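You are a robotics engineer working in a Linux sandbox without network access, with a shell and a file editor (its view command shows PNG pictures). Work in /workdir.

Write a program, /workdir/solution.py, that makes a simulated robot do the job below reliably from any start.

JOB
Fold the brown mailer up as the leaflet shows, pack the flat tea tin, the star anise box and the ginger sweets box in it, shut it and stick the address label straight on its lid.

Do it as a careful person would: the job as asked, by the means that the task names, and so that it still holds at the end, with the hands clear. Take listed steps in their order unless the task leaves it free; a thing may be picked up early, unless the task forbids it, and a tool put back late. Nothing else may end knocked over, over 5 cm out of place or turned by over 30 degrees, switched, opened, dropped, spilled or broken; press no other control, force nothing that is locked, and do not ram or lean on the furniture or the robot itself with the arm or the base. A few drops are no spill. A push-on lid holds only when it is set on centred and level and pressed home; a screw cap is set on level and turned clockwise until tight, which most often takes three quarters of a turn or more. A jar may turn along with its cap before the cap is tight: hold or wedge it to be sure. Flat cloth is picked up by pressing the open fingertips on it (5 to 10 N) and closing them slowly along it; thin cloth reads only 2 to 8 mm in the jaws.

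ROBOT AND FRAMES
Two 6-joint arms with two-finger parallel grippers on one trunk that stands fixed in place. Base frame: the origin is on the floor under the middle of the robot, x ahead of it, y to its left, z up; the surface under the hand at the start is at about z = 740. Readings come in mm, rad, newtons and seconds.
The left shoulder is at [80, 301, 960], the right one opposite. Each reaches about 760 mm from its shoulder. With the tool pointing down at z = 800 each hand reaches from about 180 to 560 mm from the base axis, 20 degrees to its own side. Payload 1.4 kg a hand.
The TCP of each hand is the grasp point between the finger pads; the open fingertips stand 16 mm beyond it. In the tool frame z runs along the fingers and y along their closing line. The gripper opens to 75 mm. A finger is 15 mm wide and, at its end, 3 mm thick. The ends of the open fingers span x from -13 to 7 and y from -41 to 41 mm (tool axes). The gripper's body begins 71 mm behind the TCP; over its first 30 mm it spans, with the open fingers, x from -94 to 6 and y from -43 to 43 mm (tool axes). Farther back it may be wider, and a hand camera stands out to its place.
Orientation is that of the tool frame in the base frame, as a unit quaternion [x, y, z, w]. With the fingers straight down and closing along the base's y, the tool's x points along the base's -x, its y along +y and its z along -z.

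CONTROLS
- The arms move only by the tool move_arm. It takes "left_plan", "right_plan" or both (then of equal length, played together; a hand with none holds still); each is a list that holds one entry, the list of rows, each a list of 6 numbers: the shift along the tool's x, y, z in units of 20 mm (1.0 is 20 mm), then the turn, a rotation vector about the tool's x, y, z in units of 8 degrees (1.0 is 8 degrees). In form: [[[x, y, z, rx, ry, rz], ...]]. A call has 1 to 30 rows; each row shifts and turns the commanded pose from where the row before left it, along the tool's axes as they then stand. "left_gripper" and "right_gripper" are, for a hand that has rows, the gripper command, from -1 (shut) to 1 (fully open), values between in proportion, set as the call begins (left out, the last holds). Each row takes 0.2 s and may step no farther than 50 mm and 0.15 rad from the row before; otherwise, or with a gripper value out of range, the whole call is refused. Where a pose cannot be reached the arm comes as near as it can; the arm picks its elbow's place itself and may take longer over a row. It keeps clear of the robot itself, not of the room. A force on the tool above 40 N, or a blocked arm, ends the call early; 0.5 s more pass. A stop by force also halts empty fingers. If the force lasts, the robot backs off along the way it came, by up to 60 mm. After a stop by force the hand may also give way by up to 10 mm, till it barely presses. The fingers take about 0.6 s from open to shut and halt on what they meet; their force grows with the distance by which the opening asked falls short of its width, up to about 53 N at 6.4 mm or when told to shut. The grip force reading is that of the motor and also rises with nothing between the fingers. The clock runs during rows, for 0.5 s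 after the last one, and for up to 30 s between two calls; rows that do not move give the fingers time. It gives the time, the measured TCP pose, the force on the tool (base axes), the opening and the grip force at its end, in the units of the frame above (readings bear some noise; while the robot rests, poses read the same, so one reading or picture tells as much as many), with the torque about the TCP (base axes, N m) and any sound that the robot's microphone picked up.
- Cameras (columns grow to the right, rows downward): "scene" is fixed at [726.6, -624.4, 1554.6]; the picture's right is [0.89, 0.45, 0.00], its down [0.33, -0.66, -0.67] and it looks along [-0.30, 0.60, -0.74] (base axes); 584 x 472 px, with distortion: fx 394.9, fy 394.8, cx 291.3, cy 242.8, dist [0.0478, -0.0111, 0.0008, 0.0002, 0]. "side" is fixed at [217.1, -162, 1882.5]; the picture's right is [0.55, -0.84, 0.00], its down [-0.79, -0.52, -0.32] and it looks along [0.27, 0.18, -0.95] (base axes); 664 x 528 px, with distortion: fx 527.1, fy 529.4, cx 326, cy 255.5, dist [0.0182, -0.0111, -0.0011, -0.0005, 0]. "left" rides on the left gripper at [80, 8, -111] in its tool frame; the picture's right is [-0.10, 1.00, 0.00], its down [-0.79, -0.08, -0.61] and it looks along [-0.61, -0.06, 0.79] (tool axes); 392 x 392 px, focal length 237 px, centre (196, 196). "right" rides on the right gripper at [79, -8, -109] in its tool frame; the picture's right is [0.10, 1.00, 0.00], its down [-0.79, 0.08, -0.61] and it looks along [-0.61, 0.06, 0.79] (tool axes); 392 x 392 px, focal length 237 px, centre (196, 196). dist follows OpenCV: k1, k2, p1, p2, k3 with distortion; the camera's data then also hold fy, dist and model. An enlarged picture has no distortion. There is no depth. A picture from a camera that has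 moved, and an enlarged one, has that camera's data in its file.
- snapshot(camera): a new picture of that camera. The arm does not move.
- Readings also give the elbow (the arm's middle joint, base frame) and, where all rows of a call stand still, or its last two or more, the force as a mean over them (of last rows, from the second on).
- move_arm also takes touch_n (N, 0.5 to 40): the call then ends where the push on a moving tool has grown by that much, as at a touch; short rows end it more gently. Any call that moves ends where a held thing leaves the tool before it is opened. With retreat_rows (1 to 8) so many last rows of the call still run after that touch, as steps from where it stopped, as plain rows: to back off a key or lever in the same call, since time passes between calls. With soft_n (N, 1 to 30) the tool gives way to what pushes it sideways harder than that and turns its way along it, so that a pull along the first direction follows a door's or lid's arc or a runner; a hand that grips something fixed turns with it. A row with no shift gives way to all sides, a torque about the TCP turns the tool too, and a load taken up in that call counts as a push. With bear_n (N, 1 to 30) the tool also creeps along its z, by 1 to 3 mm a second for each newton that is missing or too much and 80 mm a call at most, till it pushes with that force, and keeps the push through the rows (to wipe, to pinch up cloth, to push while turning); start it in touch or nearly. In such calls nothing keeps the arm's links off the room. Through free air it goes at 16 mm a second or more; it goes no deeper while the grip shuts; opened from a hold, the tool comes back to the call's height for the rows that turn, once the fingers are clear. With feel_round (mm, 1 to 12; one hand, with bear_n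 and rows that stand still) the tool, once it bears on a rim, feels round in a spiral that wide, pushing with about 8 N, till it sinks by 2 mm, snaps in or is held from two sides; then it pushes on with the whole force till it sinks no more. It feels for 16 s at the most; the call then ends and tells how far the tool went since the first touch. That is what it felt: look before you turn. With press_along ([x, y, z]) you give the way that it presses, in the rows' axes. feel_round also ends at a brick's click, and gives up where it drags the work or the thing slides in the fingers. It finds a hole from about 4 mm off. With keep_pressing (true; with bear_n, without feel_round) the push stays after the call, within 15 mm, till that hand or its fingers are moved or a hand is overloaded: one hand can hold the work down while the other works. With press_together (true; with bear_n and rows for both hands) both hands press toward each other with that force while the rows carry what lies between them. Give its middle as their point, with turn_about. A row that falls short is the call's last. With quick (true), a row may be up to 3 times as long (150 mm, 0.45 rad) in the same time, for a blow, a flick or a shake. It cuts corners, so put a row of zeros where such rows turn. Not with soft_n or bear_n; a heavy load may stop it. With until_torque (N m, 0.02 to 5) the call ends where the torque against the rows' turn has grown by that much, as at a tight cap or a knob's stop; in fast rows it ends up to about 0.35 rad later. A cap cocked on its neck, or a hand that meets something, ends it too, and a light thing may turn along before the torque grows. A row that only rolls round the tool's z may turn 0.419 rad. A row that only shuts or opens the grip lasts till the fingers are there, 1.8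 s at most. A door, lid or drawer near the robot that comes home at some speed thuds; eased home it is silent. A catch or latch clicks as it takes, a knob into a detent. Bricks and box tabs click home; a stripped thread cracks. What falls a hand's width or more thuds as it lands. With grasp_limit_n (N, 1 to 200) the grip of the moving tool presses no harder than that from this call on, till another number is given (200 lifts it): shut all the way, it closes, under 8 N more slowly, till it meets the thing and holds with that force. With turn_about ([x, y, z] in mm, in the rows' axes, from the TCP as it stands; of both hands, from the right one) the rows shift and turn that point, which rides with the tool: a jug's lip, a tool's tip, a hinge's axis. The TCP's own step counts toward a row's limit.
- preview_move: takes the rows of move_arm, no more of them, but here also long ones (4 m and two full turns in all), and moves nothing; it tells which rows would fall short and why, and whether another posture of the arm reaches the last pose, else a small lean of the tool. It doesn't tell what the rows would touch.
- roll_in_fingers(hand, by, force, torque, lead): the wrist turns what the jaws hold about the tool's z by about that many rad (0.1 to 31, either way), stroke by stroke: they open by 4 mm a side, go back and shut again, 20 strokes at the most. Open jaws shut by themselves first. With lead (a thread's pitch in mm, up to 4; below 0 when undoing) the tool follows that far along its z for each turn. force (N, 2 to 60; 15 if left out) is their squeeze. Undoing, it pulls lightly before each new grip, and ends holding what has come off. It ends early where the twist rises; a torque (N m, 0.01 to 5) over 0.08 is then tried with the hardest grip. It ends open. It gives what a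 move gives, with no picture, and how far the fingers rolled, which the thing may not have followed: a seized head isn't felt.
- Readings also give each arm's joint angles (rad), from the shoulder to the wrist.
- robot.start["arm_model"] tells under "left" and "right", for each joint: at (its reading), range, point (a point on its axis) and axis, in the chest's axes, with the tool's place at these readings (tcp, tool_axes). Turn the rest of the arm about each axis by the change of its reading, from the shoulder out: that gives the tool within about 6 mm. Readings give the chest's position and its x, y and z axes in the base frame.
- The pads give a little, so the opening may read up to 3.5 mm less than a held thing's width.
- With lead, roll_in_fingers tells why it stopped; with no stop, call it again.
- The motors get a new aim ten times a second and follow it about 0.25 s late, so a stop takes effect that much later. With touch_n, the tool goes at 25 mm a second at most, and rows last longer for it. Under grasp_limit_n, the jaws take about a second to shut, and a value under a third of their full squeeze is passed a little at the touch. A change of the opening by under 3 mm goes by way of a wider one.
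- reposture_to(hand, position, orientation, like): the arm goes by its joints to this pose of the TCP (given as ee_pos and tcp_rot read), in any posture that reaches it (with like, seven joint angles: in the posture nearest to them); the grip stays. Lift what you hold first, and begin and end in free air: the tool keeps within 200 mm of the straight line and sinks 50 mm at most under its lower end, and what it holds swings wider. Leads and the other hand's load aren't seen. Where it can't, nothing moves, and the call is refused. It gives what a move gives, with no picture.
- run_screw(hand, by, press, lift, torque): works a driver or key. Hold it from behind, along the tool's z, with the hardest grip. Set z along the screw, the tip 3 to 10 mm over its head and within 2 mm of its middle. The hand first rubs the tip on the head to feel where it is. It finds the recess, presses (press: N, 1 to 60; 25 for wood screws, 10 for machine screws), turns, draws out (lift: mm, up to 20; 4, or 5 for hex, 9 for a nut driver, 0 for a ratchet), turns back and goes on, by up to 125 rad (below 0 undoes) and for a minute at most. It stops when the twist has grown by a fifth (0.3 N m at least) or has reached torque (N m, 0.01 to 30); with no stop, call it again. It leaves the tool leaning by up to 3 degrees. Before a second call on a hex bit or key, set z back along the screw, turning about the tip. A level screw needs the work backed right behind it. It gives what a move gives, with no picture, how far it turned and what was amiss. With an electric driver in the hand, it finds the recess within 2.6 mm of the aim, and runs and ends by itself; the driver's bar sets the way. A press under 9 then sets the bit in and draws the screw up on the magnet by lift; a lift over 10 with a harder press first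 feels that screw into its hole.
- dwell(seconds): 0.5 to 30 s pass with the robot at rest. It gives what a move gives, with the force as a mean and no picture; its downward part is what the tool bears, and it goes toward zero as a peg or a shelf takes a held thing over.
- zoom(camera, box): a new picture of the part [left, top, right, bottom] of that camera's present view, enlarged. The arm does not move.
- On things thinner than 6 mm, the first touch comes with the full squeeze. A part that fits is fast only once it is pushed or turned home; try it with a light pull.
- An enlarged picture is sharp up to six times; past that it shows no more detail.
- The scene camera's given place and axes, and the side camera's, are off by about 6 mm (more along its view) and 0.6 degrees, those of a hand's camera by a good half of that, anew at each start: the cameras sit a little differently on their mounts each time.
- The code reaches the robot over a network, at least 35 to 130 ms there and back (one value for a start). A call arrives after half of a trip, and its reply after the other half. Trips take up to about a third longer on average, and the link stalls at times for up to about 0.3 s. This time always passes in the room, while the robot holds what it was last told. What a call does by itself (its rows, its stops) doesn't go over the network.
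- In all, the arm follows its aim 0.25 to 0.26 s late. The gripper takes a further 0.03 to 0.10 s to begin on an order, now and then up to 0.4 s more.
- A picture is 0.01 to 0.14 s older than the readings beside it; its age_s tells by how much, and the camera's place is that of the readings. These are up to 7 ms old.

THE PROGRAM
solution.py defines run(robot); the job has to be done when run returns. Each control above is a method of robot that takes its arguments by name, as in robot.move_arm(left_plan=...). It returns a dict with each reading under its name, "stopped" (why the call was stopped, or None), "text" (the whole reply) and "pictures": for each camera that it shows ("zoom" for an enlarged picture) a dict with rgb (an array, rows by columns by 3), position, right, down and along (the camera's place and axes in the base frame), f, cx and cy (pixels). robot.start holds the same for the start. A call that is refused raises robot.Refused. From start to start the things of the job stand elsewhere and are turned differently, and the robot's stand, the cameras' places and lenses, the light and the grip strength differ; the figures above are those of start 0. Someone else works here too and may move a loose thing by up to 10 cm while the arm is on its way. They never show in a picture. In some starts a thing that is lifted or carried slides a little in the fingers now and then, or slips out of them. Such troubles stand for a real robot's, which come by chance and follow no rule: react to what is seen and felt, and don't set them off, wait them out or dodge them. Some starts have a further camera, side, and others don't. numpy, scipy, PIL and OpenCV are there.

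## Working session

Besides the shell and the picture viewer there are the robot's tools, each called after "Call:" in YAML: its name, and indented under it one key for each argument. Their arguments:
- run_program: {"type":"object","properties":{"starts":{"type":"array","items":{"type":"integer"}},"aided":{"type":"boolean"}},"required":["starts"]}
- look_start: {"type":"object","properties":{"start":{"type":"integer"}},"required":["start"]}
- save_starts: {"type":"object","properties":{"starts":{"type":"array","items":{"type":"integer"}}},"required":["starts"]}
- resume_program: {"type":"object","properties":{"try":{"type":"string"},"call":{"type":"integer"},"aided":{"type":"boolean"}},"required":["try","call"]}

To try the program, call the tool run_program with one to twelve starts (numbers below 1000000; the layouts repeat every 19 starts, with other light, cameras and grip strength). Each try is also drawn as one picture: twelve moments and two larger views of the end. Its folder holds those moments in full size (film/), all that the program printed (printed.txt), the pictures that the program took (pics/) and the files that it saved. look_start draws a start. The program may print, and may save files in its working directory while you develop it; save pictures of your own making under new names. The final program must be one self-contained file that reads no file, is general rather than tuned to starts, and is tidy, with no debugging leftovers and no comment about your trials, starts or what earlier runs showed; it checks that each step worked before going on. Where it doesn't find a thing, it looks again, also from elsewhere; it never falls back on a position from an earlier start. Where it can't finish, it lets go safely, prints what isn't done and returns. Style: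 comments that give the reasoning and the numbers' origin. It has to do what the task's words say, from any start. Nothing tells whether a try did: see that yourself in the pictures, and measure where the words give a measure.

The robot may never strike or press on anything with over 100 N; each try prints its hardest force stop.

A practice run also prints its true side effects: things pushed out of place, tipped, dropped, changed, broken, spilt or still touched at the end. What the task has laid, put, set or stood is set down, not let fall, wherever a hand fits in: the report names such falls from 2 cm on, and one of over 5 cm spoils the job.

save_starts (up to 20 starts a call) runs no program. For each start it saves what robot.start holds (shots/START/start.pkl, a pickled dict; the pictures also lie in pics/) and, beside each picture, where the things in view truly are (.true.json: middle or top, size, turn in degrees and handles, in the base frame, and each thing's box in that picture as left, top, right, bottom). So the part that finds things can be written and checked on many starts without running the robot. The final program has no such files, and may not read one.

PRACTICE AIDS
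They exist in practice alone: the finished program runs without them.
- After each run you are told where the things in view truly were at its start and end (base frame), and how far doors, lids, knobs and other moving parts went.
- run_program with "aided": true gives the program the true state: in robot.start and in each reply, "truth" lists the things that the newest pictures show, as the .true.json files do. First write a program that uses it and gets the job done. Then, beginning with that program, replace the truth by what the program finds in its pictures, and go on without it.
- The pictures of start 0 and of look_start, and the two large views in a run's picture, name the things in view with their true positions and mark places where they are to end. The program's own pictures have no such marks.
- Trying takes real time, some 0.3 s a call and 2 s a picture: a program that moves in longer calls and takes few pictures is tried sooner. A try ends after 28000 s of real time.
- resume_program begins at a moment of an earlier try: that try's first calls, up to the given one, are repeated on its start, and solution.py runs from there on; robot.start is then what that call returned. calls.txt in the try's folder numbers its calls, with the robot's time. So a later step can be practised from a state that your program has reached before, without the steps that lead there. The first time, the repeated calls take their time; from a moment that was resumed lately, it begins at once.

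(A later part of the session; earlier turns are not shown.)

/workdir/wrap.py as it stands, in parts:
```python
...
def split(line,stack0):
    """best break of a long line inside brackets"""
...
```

Call:
run_program:
  starts: [151,163,702551]
  aided: true

```text
start 151: the program ran to its end; ended at 1754 s after 758 calls; force stops 0; side effects: none; picture: runs/068_start151/film.png
truly, at the start (base frame, mm): brown mailer middle [496.0, 230.0, 741.0], turned 164.0 degrees; flat tea tin middle [309.0, 488.0, 748.0], turned -35.0 degrees; brown mailer inside top [495.0, 226.0, 743.0], turned 164.0 degrees; star anise box middle [415.0, 584.0, 748.0], turned 31.0 degrees; ginger sweets box middle [548.0, 422.0, 748.0], turned -14.0 degrees; address label middle [504.0, -234.0, 815.0], turned -108.0 degrees; brown mailer right lid wing middle [340.0, 82.0, 741.0], turned to 0.0 degrees (shut 90.0, open 0.0); brown mailer right back ear middle [358.0, 174.0, 741.0], turned to 0.0 degrees (shut 90.0, open 0.0); brown mailer tuck flap middle [419.0, -33.0, 741.0], turned to -0.0 degrees (shut 90.0, open 0.0); brown mailer lid middle [444.0, 52.0, 741.0], turned to -0.0 degrees (shut 90.0, open 0.0); brown mailer right inner wall middle [301.0, 287.0, 741.0], turned to 0.0 degrees (shut 90.0, open 0.0); brown mailer back wall middle [470.0, 140.0, 741.0], turned to -0.0 degrees (shut 90.0, open 0.0); brown mailer right wall top middle [337.0, 276.0, 741.0], turned to 0.0 degrees (shut 90.0, open 0.0); brown mailer right outer wall middle [373.0, 266.0, 741.0], turned to -0.0 degrees (shut 90.0, open 0.0); brown mailer right front ear middle [410.0, 351.0, 741.0], turned to -0.0 degrees (shut 90.0, open 0.0); brown mailer left lid wing middle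 [547.0, 21.0, 741.0], turned to 0.0 degrees (shut 90.0, open 0.0)
truly, at the end (base frame, mm): brown mailer middle [398.0, 112.0, 741.0], turned -72.0 degrees; flat tea tin middle [405.0, 80.0, 751.0], turned -68.0 degrees; brown mailer inside top [402.0, 113.0, 743.0], turned -72.0 degrees; star anise box middle [384.0, 144.0, 751.0], turned -72.0 degrees; ginger sweets box middle [394.0, 118.0, 768.0], turned -73.0 degrees; address label middle [398.0, 93.0, 810.0], turned -71.0 degrees; brown mailer left wall top middle [371.0, 198.0, 811.0], turned to 82.5 degrees (shut 90.0, open 0.0); brown mailer left front ear middle [338.0, 188.0, 775.0], turned to 89.5 degrees (shut 90.0, open 0.0); brown mailer left lid wing middle [374.0, 191.0, 782.0], turned to 89.2 degrees (shut 90.0, open 0.0); brown mailer left outer wall middle [369.0, 201.0, 776.0], turned to 89.6 degrees (shut 90.0, open 0.0); brown mailer left inner wall middle [372.0, 195.0, 777.0], turned to 96.9 degrees (shut 90.0, open 0.0); brown mailer right wall top middle [425.0, 26.0, 811.0], turned to 81.9 degrees (shut 90.0, open 0.0); brown mailer left back ear middle [401.0, 208.0, 774.0], turned to 89.5 degrees (shut 90.0, open 0.0); brown mailer right front ear middle [393.0, 16.0, 775.0], turned to 89.5 degrees (shut 90.0, open 0.0); brown mailer lid middle [398.0, 112.0, 808.0], turned to 91.2 degrees (shut 90.0, open 0.0); brown mailer right lid wing middle [423.0, 36.0, 783.0], turned to 94.0 degrees (shut 90.0, open 0.0)
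truly, parts that move: brown mailer right lid wing turns from 90 (shut) to 0 (open) degrees: 0 at the start, -0.1 to 158.5 on the way, 94 at the end; brown mailer right back ear turns from 90 (shut) to 0 (open) degrees: 0 at the start, -27.8 to 137.7 on the way, 89.5 at the end; brown mailer tuck flap turns from 90 (shut) to 0 (open) degrees: -0 at the start, -0.7 to 132.2 on the way, 88.4 at the end; brown mailer lid turns from 90 (shut) to 0 (open) degrees: -0 at the start, -14.6 to 91.2 on the way, 91.2 at the end; brown mailer right inner wall turns from 90 (shut) to 0 (open) degrees: 0 at the start, 0 to 109.9 on the way, 97.4 at the end; brown mailer back wall turns from 90 (shut) to 0 (open) degrees: -0 at the start, -0.4 to 145.5 on the way, 91.1 at the end; brown mailer right wall top turns from 90 (shut) to 0 (open) degrees: 0 at the start, -0.3 to 98.5 on the way, 81.9 at the end; brown mailer right outer wall turns from 90 (shut) to 0 (open) degrees: -0 at the start, -0.6 to 90.4 on the way, 89.7 at the end
tag 240504-2066
    label at [-1.4 -5.8  0.2] [100.]
#757 == stick_label t=1753: box 398,112,741 y-72 flap=88
#758 == end t=1754: box 398,112,741 y-72 back=91 flap=88 front=88 LBear=90 LFear=90 Lliner=97 Lrim=82 Lwall=90 Lwing=89 lid=91 RBear=90 RFear=90 Rliner=97 Rrim=82 Rwall=90 Rwing=94
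 real 2744 cpu 250

start 163: the program ran to its end; ended at 904 s after 333 calls; force stops 0; side effects: parcel front is still touched; picture: runs/068_start163/film.png
truly, at the start (base frame, mm): brown mailer middle [459.0, 90.0, 742.0], turned -118.0 degrees; flat tea tin middle [569.0, 395.0, 748.0], turned 111.0 degrees; brown mailer inside top [462.0, 88.0, 743.0], turned -118.0 degrees; star anise box middle [414.0, 466.0, 748.0], turned 112.0 degrees; ginger sweets box middle [760.0, 323.0, 748.0], turned -29.0 degrees; address label middle [452.0, -264.0, 815.0], turned -110.0 degrees; label feeder middle [488.0, -277.0, 777.0], turned -110.0 degrees; brown mailer right inner wall middle [362.0, -88.0, 742.0], turned to 0.0 degrees (shut 90.0, open 0.0); brown mailer right wall top middle [380.0, -56.0, 742.0], turned to -0.0 degrees (shut 90.0, open 0.0); brown mailer left front ear middle [433.0, 236.0, 742.0], turned to 0.0 degrees (shut 90.0, open 0.0)
truly, at the end (base frame, mm): brown mailer middle [414.0, 103.0, 741.0], turned -81.0 degrees; flat tea tin middle [569.0, 395.0, 748.0], turned 111.0 degrees; brown mailer inside top [418.0, 104.0, 743.0], turned -81.0 degrees; star anise box middle [414.0, 466.0, 748.0], turned 112.0 degrees; ginger sweets box middle [522.0, 497.0, 748.0], turned -67.0 degrees; address label middle [452.0, -264.0, 815.0], turned -110.0 degrees; brown mailer front wall middle [355.0, 94.0, 776.0], turned to 89.5 degrees (shut 90.0, open 0.0); brown mailer right front ear middle [395.0, 7.0, 775.0], turned to 86.3 degrees (shut 90.0, open 0.0); brown mailer right back ear middle [463.0, 15.0, 776.0], turned to 80.4 degrees (shut 90.0, open 0.0); brown mailer right outer wall middle [433.0, -23.0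, 748.0], turned to 11.3 degrees (shut 90.0, open 0.0); brown mailer back wall middle [474.0, 112.0, 776.0], turned to 86.5 degrees (shut 90.0, open 0.0); brown mailer left front ear middle [368.0, 187.0, 775.0], turned to 89.1 degrees (shut 90.0, open 0.0); brown mailer right wall top middle [439.0, -60.0, 756.0], turned to 0.9 degrees (shut 90.0, open 0.0); brown mailer lid middle [479.0, 113.0, 868.0], turned to 0.5 degrees (shut 90.0, open 0.0); brown mailer right lid wing middle [496.0, 7.0, 868.0], turned to -0.5 degrees (shut 90.0, open 0.0); brown mailer left back ear middle [434.0, 202.0, 776.0], turned to 79.9 degrees (shut 90.0, open 0.0)
truly, parts that move: brown mailer right inner wall turns from 90 (shut) to 0 (open) degrees: 0 at the start, 0 to 0.8 on the way, 0.7 at the end; brown mailer right wall top turns from 90 (shut) to 0 (open) degrees: -0 at the start, -0 to 1.1 on the way, 0.9 at the end; brown mailer left front ear turns from 90 (shut) to 0 (open) degrees: 0 at the start, -11.1 to 150.4 on the way, 89.1 at the end; brown mailer right front ear turns from 90 (shut) to 0 (open) degrees: 0 at the start, -11.1 to 146.7 on the way, 86.3 at the end; brown mailer right outer wall turns from 90 (shut) to 0 (open) degrees: 0 at the start, -0.4 to 11.9 on the way, 11.3 at the end; brown mailer right back ear turns from 90 (shut) to 0 (open) degrees: 0 at the start, -27.3 to 137.5 on the way, 80.4 at the end; brown mailer front wall turns from 90 (shut) to 0 (open) degrees: 0 at the start, -0.1 to 141.7 on the way, 89.5 at the end; brown mailer back wall turns from 90 (shut) to 0 (open) degrees: 0 at the start, -0.4 to 142.2 on the way, 86.5 at the end
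tag 240504-3473
    l roll the liner over cost max 67.6 at 0, mean 7.7
TROUBLE fold_left the left hand has no room to roll the liner over ['lock_side', 'roll_liner', 'roll', 'best', 'checked']
#333 == end t=904: box 414,103,741 y-81 back=86 front=90 LBear=80 LFear=89 Lliner=1 Lrim=1 Lwall=39 Lwing=-2 RBear=80 RFear=86 Rwall=11
 real 1411 cpu 133

start 702551: the program ran to its end; ended at 1338 s after 530 calls; force stops 0; side effects: parcel front is still touched; picture: runs/068_start702551/film.png
truly, at the start (base frame, mm): brown mailer middle [458.0, 29.0, 741.0], turned -120.0 degrees; flat tea tin middle [430.0, 321.0, 748.0], turned -175.0 degrees; brown mailer inside top [462.0, 27.0, 743.0], turned -120.0 degrees; star anise box middle [531.0, 455.0, 748.0], turned 111.0 degrees; ginger sweets box middle [657.0, 446.0, 748.0], turned -27.0 degrees; address label middle [506.0, -357.0, 815.0], turned -69.0 degrees; brown mailer right front ear middle [320.0, -25.0, 741.0], turned to -0.0 degrees (shut 90.0, open 0.0); brown mailer right wall top middle [375.0, -114.0, 741.0], turned to 0.0 degrees (shut 90.0, open 0.0); brown mailer right outer wall middle [394.0, -81.0, 741.0], turned to -0.0 degrees (shut 90.0, open 0.0); brown mailer right inner wall middle [356.0, -146.0, 741.0], turned to 0.0 degrees (shut 90.0, open 0.0); brown mailer front wall middle [378.0, 76.0, 741.0], turned to 0.0 degrees (shut 90.0, open 0.0); brown mailer right back ear middle [479.0, -118.0, 741.0], turned to 0.0 degrees (shut 90.0, open 0.0); brown mailer back wall middle [539.0, -18.0, 741.0], turned to -0.0 degrees (shut 90.0, open 0.0); brown mailer left front ear middle [437.0, 176.0, 741.0], turned to -0.0 degrees (shut 90.0, open 0.0); brown mailer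 left outer wall middle [522.0, 140.0, 741.0], turned to -0.0 degrees (shut 90.0, open 0.0); brown mailer right lid wing middle [564.0, -157.0, 741.0], turned to 0.0 degrees (shut 90.0, open 0.0)
truly, at the end (base frame, mm): brown mailer middle [339.0, 2.0, 871.0], turned -146.0 degrees; flat tea tin middle [360.0, -3.0, 871.0], turned -146.0 degrees; brown mailer inside top [341.0, -1.0, 871.0], turned -146.0 degrees; star anise box middle [394.0, 22.0, 845.0], turned 34.0 degrees; ginger sweets box middle [404.0, 19.0, 859.0], turned -146.0 degrees; address label middle [506.0, -357.0, 815.0], turned -69.0 degrees; brown mailer right front ear middle [274.0, -4.0, 952.0], turned to 89.6 degrees (shut 90.0, open 0.0); brown mailer front wall middle [324.0, 61.0, 907.0], turned to 83.4 degrees (shut 90.0, open 0.0); brown mailer left wall top middle [437.0, 57.0, 884.0], turned to 81.8 degrees (shut 90.0, open 0.0); brown mailer left front ear middle [403.0, 83.0, 860.0], turned to 89.6 degrees (shut 90.0, open 0.0); brown mailer right wall top middle [309.0, -31.0, 976.0], turned to 81.9 degrees (shut 90.0, open 0.0); brown mailer right inner wall middle [295.0, -34.0, 945.0], turned to 97.4 degrees (shut 90.0, open 0.0); brown mailer right outer wall middle [289.0, -38.0, 948.0], turned to 89.6 degrees (shut 90.0, open 0.0); brown mailer left outer wall middle [422.0, 53.0, 852.0], turned to 89.6 degrees (shut 90.0, open 0.0); brown mailer left inner wall middle [418.0, 50.0, 857.0], turned to 97.9 degrees (shut 90.0, open 0.0); brown mailer left lid wing middle [487.0, 29.0, 928.0], turned to 74.4 degrees (shut 90.0, open 0.0)
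truly, parts that move: brown mailer right front ear turns from 90 (shut) to 0 (open) degrees: -0 at the start, -12.6 to 145.8 on the way, 89.6 at the end; brown mailer right wall top turns from 90 (shut) to 0 (open) degrees: 0 at the start, 0 to 98.1 on the way, 81.9 at the end; brown mailer right outer wall turns from 90 (shut) to 0 (open) degrees: -0 at the start, -0.5 to 90.4 on the way, 89.6 at the end; brown mailer right inner wall turns from 90 (shut) to 0 (open) degrees: 0 at the start, 0 to 100.4 on the way, 97.4 at the end; brown mailer front wall turns from 90 (shut) to 0 (open) degrees: 0 at the start, 0 to 142.4 on the way, 83.4 at the end; brown mailer right back ear turns from 90 (shut) to 0 (open) degrees: 0 at the start, -35 to 136.5 on the way, 89.5 at the end; brown mailer back wall turns from 90 (shut) to 0 (open) degrees: -0 at the start, -0.4 to 149.9 on the way, 85.7 at the end; brown mailer left front ear turns from 90 (shut) to 0 (open) degrees: -0 at the start, -12.6 to 153.8 on the way, 89.6 at the end
tag 240504-5159
#529 look wedged: 413,51,-124 sh 11 ERR -91,-32,18 tilt32 front=91/83 back=100/86 lid=9/1 flap=87 Lwing=90/74
TROUBLE shut the mailer is lost from sight ['ensure', 'close_lid', 'tuck', 'wedged', 'look', 'look']
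#530 == end t=1338: box 339,2,871 y-146 tilt32 back=86 flap=134 front=83 LBear=90 LFear=90 Lliner=98 Lrim=82 Lwall=90 Lwing=74 lid=1 RBear=90 RFear=90 Rliner=97 Rrim=82 Rwall=90 Rwing=93
 real 2322 cpu 249
```

```bash
cd /workdir && grep -v "^    learn" runs/068_start163/log.txt | cut -c1-220 | tail -62
```

```text
    found star a err -1,-2,0 sh 45,76,68,43
    found ginger err 1,-1,0 sh 63,84,43,55
    found flat t err 1,-1,0 sh 77,64,14,75
    found feeder err -1,-0,0 sh 90,80,92,93
    found leafle at 733,-325,-87 sh 48,0,20,29
#86 look stayed: 462,91,-118 sh 82
centred -6,3 offset -3,4
#87 == get_bearings t=186: box 459,90,742 y-118
    found ginger err 2,-1,0 sh 69
    found ginger err 2,-2,0 sh 75
#97 gripped: |l tip -291,53,32 err 1,-1,-1 F 3,-9,-0 op 47.2
    found ginger err 4,-1,-0 sh 73
#118 look drag: 434,94,-92 sh 82
#133 look drag: 428,92,-86 sh 81
#148 look drag: 427,90,-84 sh 82
#149 == lay_out t=309: box 429,87,742 y-85
#159 look lift_w: 427,90,-84 sh 78 Lwing=2
#170 look lift_w: 427,90,-84 sh 77 Lwing=10
    l fold the left wing cost max 1.6 at 3, mean 1.0
#177 swept: box 408,85,791 y-85 tilt50 back=9 front=43 Lwing=24 lid=4 |l tip -120,73,217 err -3,-0,-5 F -4,8,-2
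#183 look start_: 427,90,-85 sh 74 tilt13 front=13
    l fold the flap cost max 4.8 at 0, mean 3.2
    l fold the flap cost max 3.7 at 1, mean 0.9
#190 swept: box 431,84,741 y-87 back=107 front=18 Lwing=13 lid=7 |l tip -65,-6,186 err -2,1,-0 F 0,5,-1
#195 look crease: 428,87,-86 sh 76 back=46
    l fold the front cost max 1.6 at 0, mean 0.4
#201 swept: front=104 |l tip -69,-43,63 err -6,-7,-4 F -1,-5,3
#206 look crease: 428,87,-86 sh 80 front=50
#212 swept: box 433,85,741 y-88 front=140 LFear=-4 RFear=-6 |l tip 2,-14,34 err -3,6,14 F 1,-8,12
#218 look crease: 430,88,-87 sh 78 front=82
#225 swept: box 433,85,741 y-87 back=142 LBear=-10 LFear=-1 lid=6 RBear=-10 |l tip -64,8,41 err 8,9,21 F -4,6,12
#231 look crease: 426,89,-85 sh 75 back=86 RBear=-10 LBear=-11
#232 == raise_walls t=587: box 429,86,742 y-86 LBear=-27
    l hold the front wall cost max 1.6 at 0, mean 1.6
#237 pinch: box 426,86,742 y-86 back=84 front=90 LBear=-11 |l tip -33,-60,36 err -3,-1,1 F 0,-0,2 op 2.0
#240 look grip_f: 423,89,-85 sh 76 front=90
#243 swept: box 424,84,742 y-87 tilt1 back=95 front=91 RBear=26 |r tip 118,41,36 err 3,10,-2 F 2,-1,1
#248 look crease: 422,89,-86 sh 78 RBear=9
#251 swept: box 408,93,741 y-83 back=93 front=95 lid=-2 RBear=44 |r tip 69,55,36 err 10,14,-1 F 9,-1,4
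#257 look crease: 419,89,-86 sh 75 RBear=22
#260 swept: box 425,87,742 y-86 back=76 RBear=138 |r tip 61,42,36 err 1,1,-0 F 2,-4,2
#266 look crease: 422,91,-85 sh 77 back=76 RBear=83
#269 swept: box 428,89,742 y-85 RFear=147 |r tip 61,-31,27 err 3,4,-1 F 1,4,-0
#275 look crease: 425,92,-85 sh 77 RFear=87
#279 look carry: 412,104,-81 sh 72 Rwall=12
    r hold the front wall cost max 2.1 at 3, mean 2.0
#285 pinch: box 415,100,742 y-81 Rwall=12 |r tip 31,-58,36 err 1,1,-0 F 0,-2,0 op 2.3
#288 look grip_f: 413,104,-81 sh 74 front=88
#291 swept: box 414,99,742 y-81 back=79 LBear=137 |l tip -63,39,37 err -4,-3,1 F -2,-3,3
#297 look crease: 412,102,-81 sh 71 LBear=80
#300 swept: box 419,98,742 y-82 LFear=150 |l tip -64,-33,28 err -4,2,-1 F -1,3,-2
#306 look crease: 416,102,-81 sh 73 LFear=91
#310 look carry: 412,107,-81 sh 71 Lwall=12
#311 == turn_ears_in t=836: box 415,103,742 y-81
#314 swept: LBear=88 Lliner=6 Lrim=7 Lwall=84 |l tip -93,-13,132 err -5,-2,0 F -2,4,-1
#319 look crease: 411,106,-81 sh 69 Lwall=38
#323 pinch: box 414,103,741 y-81 Lliner=1 Lrim=1 Lwall=39 |l tip -112,82,130 err -5,-2,0 F 0,-3,1 op 2.0
#324 swept: box 414,103,742 y-81 tilt1 back=88 Lwing=-20 lid=2 |l tip -111,69,134 err -5,6,1 F -0,-3,0 op 2.0
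#332 look bend_p: 410,105,-81 sh 61 back=86 lid=1 Lwall=30 Lwing=-2
    l roll the liner over cost max 67.6 at 0, mean 7.7
TROUBLE fold_left the left hand has no room to roll the liner over ['lock_side', 'roll_liner', 'roll', 'best', 'checked']
#333 == end t=904: box 414,103,741 y-81 back=86 front=90 LBear=80 LFear=89 Lliner=1 Lrim=1 Lwall=39 Lwing=-2 RBear=80 RFear=86 Rwall=11
```

```bash
cd /workdir && head -14 runs/068_start702551/log.txt | cut -c1-260; echo ...; sed -n '/== pack_goods/,$p' runs/068_start702551/log.txt | cut -c1-240; cat src/75_lid.py
```

```text
tag 240504-5159
    blank [ 7.8 33.8]
offset 1,4 0.6
    found star a err 1,-3,0 sh 81,73,16,63
    found ginger err 2,-2,0 sh 83,65,0,55
    found flat t err 3,-2,-1 sh 90,69,70,66
    found feeder err -1,2,-0 sh 88,63,64,89
    found leafle at 808,-286,-97 sh 29,22,18,25
#83 look stayed: 459,33,-120 sh 89
centred -3,0 offset -2,4
#84 == get_bearings t=175: box 458,29,741 y-120
    found flat t err -0,-0,-1 sh 89
#89 gripped: |l tip -237,-171,29 err 1,-0,-0 F -0,1,-2 op 51.5
    found flat t err -0,0,-0 sh 96
...
#463 == pack_goods t=1127:
#466 pinch: box 406,103,742 y-75 |l tip -29,-58,45 err 1,1,1 F 1,0,1 op 2.6
#469 look grip_f: 403,107,-74 sh 73 front=92
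#472 swept: box 404,104,742 y-74 lid=-6 Rwing=157 |r tip 44,44,137 err 1,-3,-1 F 1,-5,1
#478 look crease: 402,108,-74 sh 70 Rwing=91
    r hold the front wall cost max 2.3 at 1, mean 1.4
#484 pinch: box 403,104,741 y-75 lid=-1 Rwing=93 |r tip 44,-60,45 err -1,-1,1 F 2,-4,1 op 2.6
#487 look grip_f: 401,106,-75 sh 68 front=93 Rwall=84/90
#490 swept: box 405,103,742 y-75 Lwing=154 lid=-4 |l tip -43,39,138 err -0,-4,0 F -3,-3,0
#496 look crease: 402,104,-75 sh 64 Rwall=84/90 Lwing=89
#499 pinch: flap=-2 Lwing=92 |l tip -34,60,224 err 1,-1,-0 F 0,1,1 op 2.0
#500 swept: box 408,102,742 y-76 flap=96 lid=-14 |l tip -34,74,188 err 4,-2,0 F -2,-2,5 op 2.0
  #502 the right forearm leant on something, up to 7 N
  #503 the right forearm leant on something, up to 6 N
#508 look bend_p: 403,107,-75 sh 65 back=84 lid=2 flap=63 Rwall=84/90
#511 swept: box 406,105,741 y-75 flap=85 lid=6 |l tip -0,55,190 err 3,2,2 F -2,-4,0 op 62.0
  #513 left hand out of reach, approached as far as the arm can: row 2 (row 2: the arm would meet the other arm; short by 8.0 mm and 0.0 rad)
#514 swept: flap=126 lid=2 |l tip -2,60,157 err 1,-1,0 F 0,-2,4 op 62.0
#516 swept: flap=133 lid=6 |l tip -3,46,144 err 0,6,-3 F 0,1,4 op 44.9
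  #518 right hand out of reach, approached as far as the arm can: row 2 (row 2: the arm would meet the other arm; short by 13.0 mm and 0.0 rad)
  #519 right hand out of reach, approached as far as the arm can: row 1 (row 1: the arm would meet the other arm; short by 12.0 mm and 0.0 rad)
#520 resync: box 354,-74,904 y-128 tilt15 front=83 lid=2 |r tip 132,-153,240 err 2,-4,-3 F -2,4,-0 op 2.3
#524 look wedged: 411,100,-73 sh 1 ERR -166,-57,54 tilt15 back=71 lid=9 flap=123
#524 look wedged: 259,131,-58 sh 4 ERR -101,-198,68 tilt15 back=109 lid=27 flap=135
#525 resync: box 321,-165,948 y-117 tilt19 back=86 lid=1 |r tip 217,-207,286 err 2,-7,-5 F -1,0,-4 op 2.3
#527 look wedged: 368,-22,-114 sh 7 ERR -127,-23,1 tilt19 back=63/86 lid=-13/1 flap=110
#529 look wedged: 413,51,-124 sh 11 ERR -91,-32,18 tilt32 front=91/83 back=100/86 lid=9/1 flap=87 Lwing=90/74
TROUBLE shut the mailer is lost from sight ['ensure', 'close_lid', 'tuck', 'wedged', 'look', 'look']
#530 == end t=1338: box 339,2,871 y-146 tilt32 back=86 flap=134 front=83 LBear=90 LFear=90 Lliner=98 Lrim=82 Lwall=90 Lwing=74 lid=1 RBear=90 RFear=90 Rliner=97 Rrim=82 Rwall=90 Rwing=93


# ---------------------------------------------------------------- shutting the lid

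class Closer(Folder):
    """Shuts the lid: its wings and its flap have to go inside the walls."""

    def push_wing(self, side, end):
        wing = side + " wing"
        states = [self.bent()] + [self.bent(**{wing: a, "lid": self.angles["lid"] + 7 * np.cos(np.radians(a))})
                                  for a in np.linspace(self.angles.get(wing, 0) + 10, end, 11)]
        self.crease(side, wing, [(SIGN[side] * 132, 188)], states, (3.5, 4.5))

    def bend_flap(self, side):
        """Pinch the flap and turn it forward. The wrist doesn't go far enough for that, so the lid is leant back too."""
        s = SIGN[side]
        grips = [hand((s * x, 282, CARD / 2), toward(-90 - s * lean), flip * X)
                 for x in (35, 50) for lean in range(25, 62, 6) for flip in (1, -1)]
        self.bend_pinched(side, "flap", grips, {"lid": -27, "flap": 101}, {"lid": -5, "flap": 58}, 4)

    def turn_wings_in(self, end):
        """A wing has to come to rest at 83 degrees or more, or it lands on the side wall's rim."""
        for side in ("right", "left"):
            self.grip_front(OTHER[side], [self.bent(flap=75)] * (side == "left"))
            if not within(self.place, PACK_PLACE, 25, 8):
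                self.carry(OTHER[side], [PACK_PLACE])
            self.push_wing(side, end)
            self.ensure(side + " wing", 74, self.push_wing, side, end + 4, wish=84)

    def tuck(self, side):
        """Catch the flap and the lid as a wedge between the fingertips, lower it into the box and press the lid shut."""
        s, arm, lid, rest = SIGN[side], self.arms[side], self.angles["lid"], self.angles["flap"]

        def behind_flap(a, opening, tilt):
            on_flap = spin(0, np.radians(a)) @ (0, np.interp(a, (90, 126), (51, 47)), -CARD / 2)
            return (0, 242.8, CARD / 2) + on_flap - spin(0, np.radians(-tilt)) @ Z * opening

        # Each stage: the angles of lid and flap, the opening, the hand's tilt off the lid and its outer fingertip.
        wedge = behind_flap(126, 42, 20)
        catch = [(lid, max(a, rest), 62, 0, behind_flap(a, 62, 0)) for a in (rest - 14, max(60, rest - 8), 85, 107, 124)]
        catch += [(max(lid, 5), 126, 50, 10, behind_flap(126, 50, 10)), (max(lid, 10), 126, 46, 20, wedge)]
        # The flap is squeezed no more than it needs: what spring it keeps is what holds the lid shut.
        lower = [(a, 126, opening, 20, wedge) for a, opening in ((20, 46), (36, 46), (52, 45), (68, 43)) if a > lid]
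        on_lid = wedge * (1, 1, 0)
        release = [(a, 110, opening, dip + a - 90, on_lid)
                   for a, opening, dip in ((70, 45, 58), (72, 51, 68), (74, 58, 76), (77, 68, 80))]
        stages = catch + lower + release + [(a, 180 - a, 68, a - 10, on_lid) for a in (84, 90)]
        # Pulled by the lid, the back comes upright. By then the other hand is out of the way.
        backs = np.interp([stage[0] for stage in stages], (10, 20), (self.angles["back"], 90))
        states = [(*self.bent(lid=a, flap=b, back=backs[k]), k >= len(catch)) for k, (a, b, *_) in enumerate(stages)]
        choices = [(lean, flip) for lean in (20, 30, 40, 47) for flip in (1, -1)]
        ways = [[self.place @ folded(angles)["lid"] @ pose(tip) @ turn(X, -tilt)
                 @ hand((0, 0, opening / 2), toward(-90 - s * lean), flip * X)
                 for (_, angles, _), (_, _, opening, tilt, tip) in zip(states, stages)] for lean, flip in choices]
        way = self.best(side, ways, [stage[2] for stage in stages], "tuck the flap in", ("flap", "lid"),
                        [c[0] / 40 for c in choices], states)
        self.travel(side, way[0], opening=62)
        way = inverse(self.place) @ way
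        for k, (angle, _, opening, *_) in list(enumerate(stages))[1:]:
            if k == len(catch):
                if not self.wedged(side, catch[-1][0]):
                    return self.leave_wedge(side, catch[-1][0], 60)
                self.chock(OTHER[side], self.place @ way[k::2])
            T, frame = self.place @ way[k], self.place @ folded(states[k][1])["lid"]
            push = -4 * Z if k < len(catch) else 4 * frame[:3, 2] - np.interp(angle, (20, 60), (5, 0)) * frame[:3, 1]
            aim = pressing(side, T, push)
            # The call ends early where the flap slips off the finger, as it is meant to.
            if not self.go(side, aim, opening=opening, step=8, swing=5):
                self.go(side, aim, opening=opening)
            note("swept" if k in (2, 4, 6, 8, 10, 12, 14) else "lid", side)
            # The lid's spring keeps the fingers 6 to 11 mm above their aim; a wing that rides on its rim, 17 or more.
            if angle == release[0][0] and apply(arm.pose, TIP)[2] - apply(aim, TIP)[2] > 14.5:
                self.go(side, *self.place @ way[k - 1:len(catch) - 2:-1], step=8, swing=5)
                self.leave_wedge(side, 15, 80)
                return self.turn_wings_in(148)
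        self.go(side, *(pressing(side, T, -force * Z) for force in (8, 14)), step=4)
        self.call("dwell", seconds=CREEP)
        self.go(side, T, pose(10 * Z) @ T, step=3)
        self.go(side, pose(70 * Z) @ T, opening=75)
        self.let_go(OTHER[side])
        self.angles["back"] = 90.0
        self.look({"lid": 90, "flap": 90})

    def wedged(self, side, lid):
        """Take the other hand out of the lid's way, and tell by its camera whether this one has caught the flap."""
        self.let_go(OTHER[side])
        self.look({"lid": lid, "flap": 125}, busy=side)
        return self.angles["flap"] > 100

    def chock(self, side, passing):
        """Set the fingertips against the foot of the front wall, clear of the other hand in the poses that it is to pass.

        The lid's crease is stiffer than the box's grip on the table, so the box would slide along with the lid.
        """
        poses, cost = touch_poses(self.place @ folded({"front": 90})["front"], "front", (SIGN[side] * 15, -72), OUTER)
        obstacles = {**self.obstacles(side), **{k: Balls(*arm_balls(OTHER[side], T, 68)) for k, T in enumerate(passing)}}
        cost[cost < 9] += strain(self.arms[side], poses[cost < 9], 0, obstacles, ("front", "floor", "table"))
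        T = poses[np.argmin(cost)]
        note("chock", stance(T), cost.min().round(1))
        if cost.min() < 9:
            self.approach(side, T)
            self.holding[side] = 0, [(self.clear_of(side, T) - T)[:3, 3]]

    def leave_wedge(self, side, lid, flap):
        """Let go of the lid, which should spring back to these angles."""
        self.holding[side] = 75, [-100 * self.arms[side].pose[:3, 2]]
        self.let_go(side)
        self.let_go(OTHER[side])
        self.look({"lid": lid, "flap": flap})

    def press_lid(self, side):
        """Press a lid home whose flap is already in the box."""
        states = [self.bent(lid=a, flap=180 - a) for a in np.linspace(self.angles["lid"], 92, 4)]
        self.sweep(side, [(0, 215)], states, (8, 20))
        self.look({"lid": 90, "flap": 90})
```

```bash
cd /workdir && grep -o "sh [0-9]* " runs/068_start151/log.txt | awk '{printf "%s ",$2}'; echo; sed -n '/== raise_walls/,/== turn_ears_in/p' runs/068_start151/log.txt | cut -c1-150 | tail -14; tail -42 runs/067_start151/calls.txt | awk '{printf "%s:%s:%s ",$1,$2,substr($4,1,4)}'; echo; echo; tail -22 runs/067_start702551/calls.txt | awk '{printf "%s:%s:%s ",$1,$2,substr($4,1,4)}'; echo; ls runs/067_start151/pics/*.png | tail -12 | xargs -n1 basename | tr '\n' ' '; python3 - <<'E'
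import glob
from PIL import Image, ImageDraw
sel=sorted(glob.glob('runs/067_start151/pics/*.png'))[-8:]
W=380
M=Image.new('RGB',(4*W,2*W))
for i,p in enumerate(sel):
    im=Image.open(p).convert('RGB'); im.thumbnail((W,W))
    ImageDraw.Draw(im).text((4,4),p.split('/')[-1],fill=(255,255,0))
    M.paste(im,(i%4*W,i//4*W))
M.save('v/lost151.png')
E
cat lib.py
```

```text
6 10 10 12 80 80 80 76 79 77 77 78 77 75 78 79 78 75 75 74 73 74 70 73 69 69 69 66 68 67 67 66 68 
#410 swept: box 421,124,742 y-83 back=77 RBear=138 |r tip 61,41,39 err 2,-0,2 F 2,-3,2
#416 look crease: 422,122,-83 sh 78 back=76 RBear=83
#419 swept: box 424,125,742 y-83 RFear=144 |r tip 61,-31,31 err 2,4,3 F 1,2,1
#425 look crease: 424,123,-83 sh 79 RFear=86
#429 look carry: 413,102,-81 sh 78 Rwall=13
    r hold the front wall cost max 2.2 at 3, mean 2.0
#435 pinch: box 414,103,742 y-81 Rwall=12 |r tip 31,-58,40 err 1,1,4 F 0,-1,0 op 2.2
#438 look grip_f: 415,101,-81 sh 75 front=90
#441 swept: back=79 LBear=141 |l tip -62,39,34 err -4,-2,-3 F -0,-4,4
#447 look crease: 415,100,-82 sh 75 LBear=84
#450 swept: box 419,102,742 y-82 LFear=148 |l tip -63,-33,27 err -4,2,-2 F -2,3,-1
#456 look crease: 419,99,-82 sh 74 LFear=88
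#460 look carry: 410,107,-81 sh 73 Lwall=12
#461 == turn_ears_in t=1120: box 409,110,741 y-80
404:1000.1:snap 405:1000.2:zoom 406:1000.4:zoom 407:1005.0:move 408:1006.6:move 409:1009.2:move 410:1012.1:move 411:1013.9:move 412:1015.4:move 413:1015.5:snap 414:1015.6:zoom 415:1015.8:zoom 416:1029.1:move 417:1030.5:move 418:1036.3:move 419:1044.9:dwel 420:1047.5:move 421:1051.5:move 422:1051.6:snap 423:1051.7:zoom 424:1051.8:zoom 425:1061.2:move 426:1062.6:move 427:1067.8:move 428:1076.4:dwel 429:1079.0:move 430:1083.1:move 431:1083.2:snap 432:1083.3:zoom 433:1083.4:zoom 434:1092.0:move 435:1092.1:snap 436:1092.2:zoom 437:1092.4:zoom 438:1100.8:move 439:1100.9:snap 440:1107.5:move 441:1107.6:snap 442:1113.9:move 443:1115.4:move 444:1117.0:move 445:1119.8:move 

554:1342.5:zoom 555:1342.7:zoom 556:1349.8:move 557:1353.9:move 558:1354.0:snap 559:1358.1:move 560:1358.2:snap 561:1358.3:zoom 562:1358.5:zoom 563:1360.8:move 564:1364.4:move 565:1369.9:move 566:1375.3:move 567:1376.7:move 568:1378.9:move 569:1381.9:move 570:1382.7:move 571:1383.6:move 572:1385.0:move 573:1389.4:move 574:1391.7:move 575:1392.5:repo 
468_zoom.png 476_left.png 477_zoom.png 478_zoom.png 485_left.png 486_zoom.png 487_zoom.png 490_left.png 491_zoom.png 492_zoom.png 494_left.png 496_left.png import glob
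exec(''.join(open(f).read() for f in sorted(glob.glob('/workdir/src/[0-8]*.py'))+['/workdir/exp/dev.py']))
def state_at(run,c):
    r,s=run.split(':'); run=glob.glob(f'/workdir/runs/{int(r):03d}_start{s}')[0]
    t=[float(l.split()[1]) for l in open(run+'/calls.txt') if l.split()[0]==str(c)][0]
    fs=[f for f in glob.glob('/workdir/state/*.pkl') if abs(float(os.path.basename(f).split('_')[0])-t)<0.45 and pickle.load(open(f,'rb'))[0]==int(c)]
    return thaw(pickle.load(open(max(fs,key=os.path.getmtime),'rb'))[1])
def picture(f):
    import json
    d=json.load(open(f[:-4]+'.json')); d['rgb']=cv2.imread(f)[...,::-1]; return d
def rig_at(run,c):
    global RIG
    s=state_at(run,c); K=type('K',(Aided,Job),{}); r=K.__new__(K); r.__dict__.update(s); RIG=r; return r
def pics_of(run):
    r,s=run.split(':'); d=glob.glob(f'/workdir/runs/{int(r):03d}_start{s}')[0]
    C=[int(l.split()[0]) for l in open(d+'/calls.txt') if l.split()[-1] in('snapshot','zoom')]
    F=[f for f in sorted(glob.glob(d+'/pics/*.png')) if '/000_' not in f]; return dict(zip(C[::-1],F[::-1]))
class Pic:
    def __init__(s,f): s.f=f
    def snapshot(s,camera): return {'pictures':{camera:picture(s.f)}}
def states_of(run):
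    r,s=run.split(':'); d=glob.glob(f'/workdir/runs/{int(r):03d}_start{s}')[0]; tag=next(l for l in open(d+'/log.txt') if l.startswith('tag')).split()[-1]
    try: idx=pickle.load(open('/workdir/state.idx','rb'))
    except Exception: idx={}
    new=[f for f in glob.glob('/workdir/state/*.pkl') if f not in idx]
    for f in new: n,S=pickle.load(open(f,'rb')); idx[f]=(S.get('tag'),n)
    if new: pickle.dump(idx,open('/workdir/state.idx','wb'))
    for n,f in sorted((n,f) for f,(t,n) in idx.items() if t==tag and os.path.exists(f)): yield n,pickle.load(open(f,'rb'))[1]
```

View /workdir/v/lost151.png

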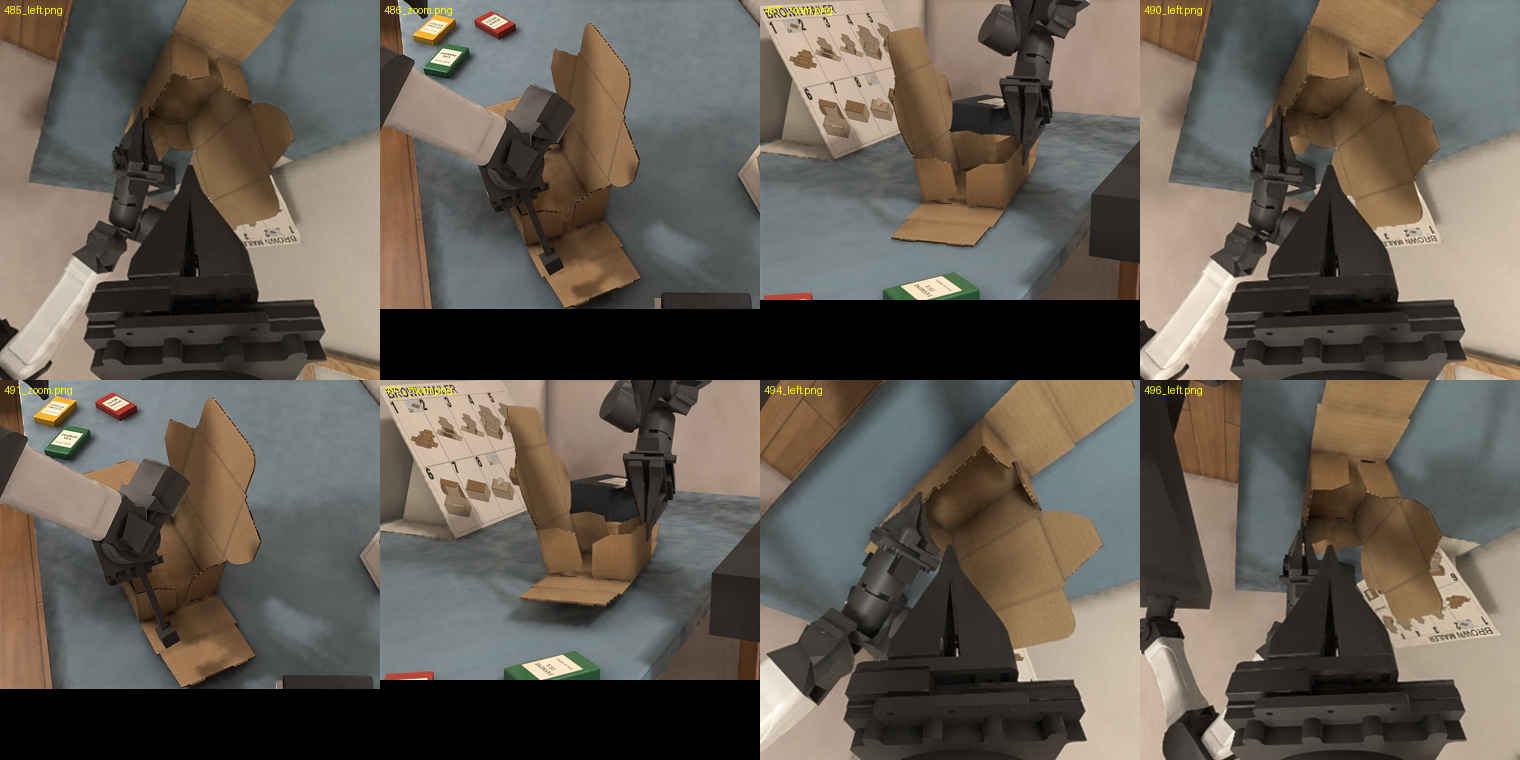

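```bash
cd /workdir && sed -n '8,24p;92,254p' src/70_fold.py; grep -h -B1 -A1 -i "above 40\|stopped" runs/06[0-8]_start*/log.txt | grep -iv "touch" | grep -i -A1 "force\|block" | cut -c1-170 | head -30
```

```text
class Folder(Packer):
    """Folds the tray. A crease keeps two thirds of its bend, so it is taken to 140 or 150 degrees to rest near 90."""

    def ensure(self, name, least, step, *arguments, wish=0.0):
        """Repeat a step till this crease is seen at the least angle that will do, and up to twice for the one wished."""
        for goal in (wish, wish, 0, 0):
            if self.angles[name] < max(least, goal):
                step(*arguments)
        if self.angles[name] < least:
            raise Trouble(f"the {name} would not stay folded")

    def tipped(self, panel, angles):
        """The state in which a panel next to the floor stays flat on the table and all the rest rises."""
        angles = {**self.angles, **angles}
        return self.place @ inverse(folded(angles)[panel]), angles

    def lift_wing(self, side):

    def crease(self, side, name, spots, states, push, start=None):
        """Bend the named crease through these states, let it spring back and see where it rests."""
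        end = states[-1][1][name]
        # A short stroke is not held, and so sets like one that is 14 degrees shorter.
        self.farthest[name] = max(self.farthest.get(name, 0), end if end > 120 else end - 14)
        rest = min(springs_back_to(self.farthest[name]), end)
        back_to = sum(angles[name] < rest - 6 for _, angles in states[1:])
        self.sweep(side, spots, states, push, back_to, wait=CREEP * (end > 120), start=start)
        self.look({name: rest})

    def push_ear(self, side, wall, end):
        s, t, ear = SIGN[side], 1 if wall == "back" else -1, f"{side} {wall} ear"
        # The path rises as if the wall leant outward: an ear that is pressed down jams on the floor.
        leans = self.angles[wall], min(self.angles[wall], 71 if wall == "back" else 85)
        # An ear that a hand has brushed may stand farther out than is seen.
        first = self.angles[ear] - 8
        states = [self.bent(**{ear: a, wall: np.interp(a, (0, 35), leans)})
                  for a in (first, *np.linspace(first + 12, end, 11))]
        self.crease(side, ear, [(s * 134, t * 83)], states, (2.5, 3.3))

    def grip_front(self, side, later=()):
        """Pinch the front wall upright, with room for the mailer's later states too."""
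        choices = [(x, a, s) for x in (30, 45) for a in range(-40, 56, 5) for s in (1, -1)]
        # In the packed box the fingertips stay above the goods.
        height = 44 if self.locked else 36
        grasps = [pose((SIGN[side] * x, -59.1, height)) @ turn(Y, SIGN[side] * a) @ hand((0, 0, 0), -Z, s * X)
                  for x, a, s in choices]
        self.park(OTHER[side])
        for _ in range(3):
            self.let_go(side)
            states = [(place, {**angles, "front": 90}) for place, angles in (self.bent(), *later)]
            T = self.best(side, [[place @ G for place, _ in states] for G in grasps], 4, "hold the front wall", ["front"],
                          [((a - 45) / 14) ** 2 for _, a, _ in choices], states)[0]
            outward = pose(-35 * np.cos(np.radians(self.angles["front"])) * self.place[:3, 1])
            self.travel(side, pose(55 * Z) @ outward @ T, opening=44)
            self.holding[side] = 22, [30 * Z - 40 * T[:3, 2]]
            if self.go(side, outward @ T, T, step=12) and self.pinch(side):
                return self.look({"front": 90})
            self.let_go(side)
            self.look({"front": 85})
        raise Trouble("the front wall could not be pinched")

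    def pinch(self, side):
        """Shut the fingers, and tell whether one thickness of card is between them; it reads about 2 mm."""
        self.set_opening(side, 0, grasp_limit_n=200)
        note("pinch", side)
        return 0.8 < self.arms[side].opening < 6

    def bend_pinched(self, side, panel, grips, far, rest, push):
        """Pinch a panel in the best of these grips, take the creases to the angles far, and ease them back to rest."""
        def between(a, b, n):
            return [self.bent(**{name: a[name] + t * (b[name] - a[name]) for name in far}) for t in np.linspace(0, 1, n)]

        states = [self.bent(), *between(self.angles, far, 8), *between(far, rest, 3), self.bent(**rest)]
        frames = [place @ folded(angles)[panel] for place, angles in states]
        ways = [[F @ grip @ pose(-42 * Z * (k in (0, len(frames) - 1))) for k, F in enumerate(frames)] for grip in grips]
        way = self.best(side, ways, 10, "bend the " + panel, [panel], states=states)
        self.travel(side, way[0], opening=40)
        if self.go(side, way[1], step=12) and self.pinch(side):
            self.go(side, *(pressing(side, T, push * self.place[:3, 1]) for T in way[2:9]), step=8, swing=5)
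            note("swept", side)
            self.call("dwell", seconds=CREEP)
            self.go(side, *way[10:12], step=10)
        self.set_opening(side, 30)
        self.go(side, self.arms[side].goal @ pose(-42 * Z))
        self.look(rest)

    def square_back(self, side):
        """Stand the back upright by one wing of its lid, and take the bend out of that wing."""
        s, wing = SIGN[side], side + " wing"
        grips = [hand((s * 108, 190, CARD / 2), toward(-90 - s * lean), flip * X)
                 for lean in range(15, 66, 10) for flip in (1, -1)]
        self.bend_pinched(side, wing, grips, {"back": 92, "lid": -2, wing: -22}, {"back": 87, "lid": 1, wing: -2}, -1)

    def fold_ears(self, side):
        """Turn one side's ears in. Then tilt the box onto that side, which bends its wall up off the table."""
        s = SIGN[side]
        tilts = [WORK_PLACE @ pose(-1.2 * s * a * X) @ turn(Y, s * a, (s * 93.3, 0, 0)) for a in (0, 20, 40, 20, 0)]
        self.grip_front(OTHER[side], [(place, self.angles) for place in tilts])
        if self.angles[OTHER[side] + " back ear"] < 45:
            # While no ear props the back wall, a fresh crease pushes it over; a short stroke loosens the crease.
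            self.ensure(side + " back ear", 5, self.push_ear, side, "back", 58)
        for wall in ("back", "front"):
            self.ensure(f"{side} {wall} ear", 68, self.push_ear, side, wall, 138)
        self.ensure(side + " wall", 8, self.carry, OTHER[side], tilts, {side + " wall": 13})

    def raise_side(self, side):
        """Stand a side wall up once, so that it springs back no farther than the open jaws can get under it."""
        s, wall, rim, liner = SIGN[side], side + " wall", side + " rim", side + " liner"
        states = [self.bent(**{wall: a}) for a in np.linspace(self.angles[wall], 92, 7)]
        self.crease(side, wall, [(s * 222, -10)], states, (1.5, 2.2))

    def roll(self, side, opening, leans):
        """Stand a side wall up and turn its liner inward with one of the open fingers. Returns the poses of the stages.

        leans gives, for each turn of the liner against the wall, how far the hand leans outward.
        """
        s, wall, rim, liner = SIGN[side], side + " wall", side + " rim", side + " liner"
        rest, curl = self.angles[wall], self.angles.get(rim, 0) + self.angles.get(liner, 0)
        lean = np.interp(curl, list(leans), list(leans.values()))
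        stages = [(w, curl, max(lean + (90 - w) / 4, 90 - w - curl)) for w in (rest - 5, (rest + 90) / 2, 90)]
        stages += [(90, a, out) for a, out in leans.items() if a > curl + 5]
        states = [self.bent(**{wall: w, rim: 0.6 * a, liner: 0.4 * a}) for w, a, _ in stages]
        frames = [folded(angles)[liner] for _, angles in states]
        # While the wall is low, the liner's edge rests on the finger's tapering back and the tip stands off.
        tips = [pose(apply(F, (s * 211, 0.3 * (90 - w), -0.45 * max(105 - w - a - out, 0)))) @ turn(Y, s * out)
                for F, (w, a, out) in zip(frames, stages)]
        choices = [(y, lean, flip) for y in (-16, -6, 4) for lean in (18, 25, 32, 39) for flip in (1, -1)]
        ways = [[self.place @ T @ pose((s * opening / 2, y, 0)) @ turn(X, lean) @ hand((0, 0, 0), -Z, flip * Y)
                 for T in tips]
                for y, lean, flip in choices]
        way = self.best(side, ways, opening, "roll the liner over", (wall, rim, liner), [abs(c[0]) / 30 for c in choices],
                        states)
        self.travel(side, way[0] @ pose(-20 * Z), opening=opening)
        self.go(side, *way[:3], step=8, swing=4)
        for T, F in zip(way[3:], frames[3:]):
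            self.go(side, pressing(side, T, 6 * (self.place @ F)[:3, 2]), step=8, swing=4)
            note("roll", side)
        return way

    def roll_liner(self, side):
        """Roll a liner over the ears and squeeze it to its wall till both tabs click. The hand stays astride it."""
        s = SIGN[side]
        upright = self.roll(side, 60, {20: 42, 50: 33, 70: 28, 90: 22, 108: 12, 122: 0})[-1][:3, :3]

        def astride(opening, z):
            return pose(apply(self.place, (s * (95 - opening / 2), -6, z)) - upright @ TIP, upright)

        self.heard = ""
        for opening, z in ((43, 50), (34, 42), (25, 34), (19, 27), (14, 21), (0, 16)):
            self.go(side, pressing(side, astride(max(opening, 9), z), -5 * Z), opening=opening, step=4, grasp_limit_n=15)
            note("roll", side)
        # The liner's edge now stands on the floor. Each squeeze lifts it and brings it nearer, till a wipe sets the tabs in.
        for squeeze in (12, 17, 21, 25, 28, 30):
            if self.heard.count("click") < 2:
                self.go(side, astride(16, 18), opening=16)
                self.go(side, astride(12, 30))
                self.go(side, astride(9, 30), opening=0, grasp_limit_n=squeeze)
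                note("squeezed", side)
                self.go(side, pressing(side, astride(9, 20), -min(squeeze, 22) * Z), step=3)
                note("wiped", side)
        locked = self.heard.count("click") >= 2
        self.go(side, astride(9, 20), opening=24 if locked else 60, grasp_limit_n=200)
        self.holding[side] = 22 * locked, [65 * Z]
        if locked:
            self.locked.update({f"{side} {name}": a for name, a in LOCKED_SIDE.items()})
            self.angles.update(self.locked)
        else:
            self.let_go(side)
            self.look({side + " wall": 70, side + " rim": 65, side + " liner": 45})

    def carry(self, side, places, expected={}):
        """Lift the box by the wall that this hand pinches, and take it through these places."""
        for _ in range(3):
            way = [pose(6 * Z) @ self.place, pose(6 * Z) @ places[0], *places]
            arrived = self.go(side, *(way @ inverse(self.place) @ self.arms[side].goal), step=12, swing=5)
            self.place = places[-1]
            self.look(expected)
            if self.arms[side].opening < 0.8:
                self.grip_front(side, [(place, self.angles) for place in places])
            elif arrived:
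                return
  #499 stopped in row 3 (left hand): the force on the tool passed its limit at 44 N
#500 roll: box 413,108,741 y-80 back=84 LBear=88 Lliner=87 Lrim=34 Lwall=80 |l tip -77,15,59 err -0,-1,-0 F 1,1,2 op 58.4
--
  #524 stopped in row 14 (left hand): the force on the tool passed its limit at 41 N
#525 wiped: box 409,109,742 y-82 Lliner=119 Lrim=61 |l tip -92,-15,21 err 0,-0,-0 F -2,-7,18 op 8.4
--
  #529 stopped in row 14 (left hand): the force on the tool passed its limit at 42 N
#530 wiped: box 410,111,742 y-81 Lliner=119 Lrim=60 |l tip -93,-12,21 err 0,-0,-0 F -3,-8,19 op 8.4
--
  #564 stopped in row 3 (left hand): the force on the tool passed its limit at 46 N
#565 roll: box 412,112,741 y-80 Lliner=101 Lrim=10 lid=-2 |l tip -67,15,58 err 0,0,-0 F -2,-5,11 op 58.1
  #566 stopped in row 9 (left hand): the force on the tool passed its limit at 44 N
#567 roll: box 414,110,742 y-80 back=83 LBear=89 Lliner=90 Lrim=32 Lwall=85 |l tip -69,16,52 err -2,-3,-2 F -0,-2,-0 op 57.0
--
  #585 stopped in row 14 (left hand): the force on the tool passed its limit at 43 N
#586 wiped: box 406,112,741 y-80 Lliner=119 Lrim=60 |l tip -92,-14,23 err 0,-0,-0 F -2,-6,19 op 8.4
--
  #336 stopped in row 2 (left hand): the force on the tool passed its limit at 40 N
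#337 roll: |l tip -83,-6,29 err 0,0,0 F -3,-6,18 op 22.9
--
  #358 stopped in row 12 (left hand): the force on the tool passed its limit at 40 N
#359 wiped: |l tip -90,-6,28 err 0,0,0 F -1,-6,21 op 8.8
--
  #348 stopped in row 2 (left hand): the force on the tool passed its limit at 40 N
#349 roll: Lliner=66 |l tip -86,-6,29 err 0,0,0 F -3,-5,14 op 22.6
--
  #361 stopped in row 11 (left hand): the force on the tool passed its limit at 42 N
#362 wiped: |l tip -93,-8,24 err 0,-0,-0 F -2,-4,19 op 8.9
--
  #400 stopped in row 12 (left hand): the force on the tool passed its limit at 45 N
```

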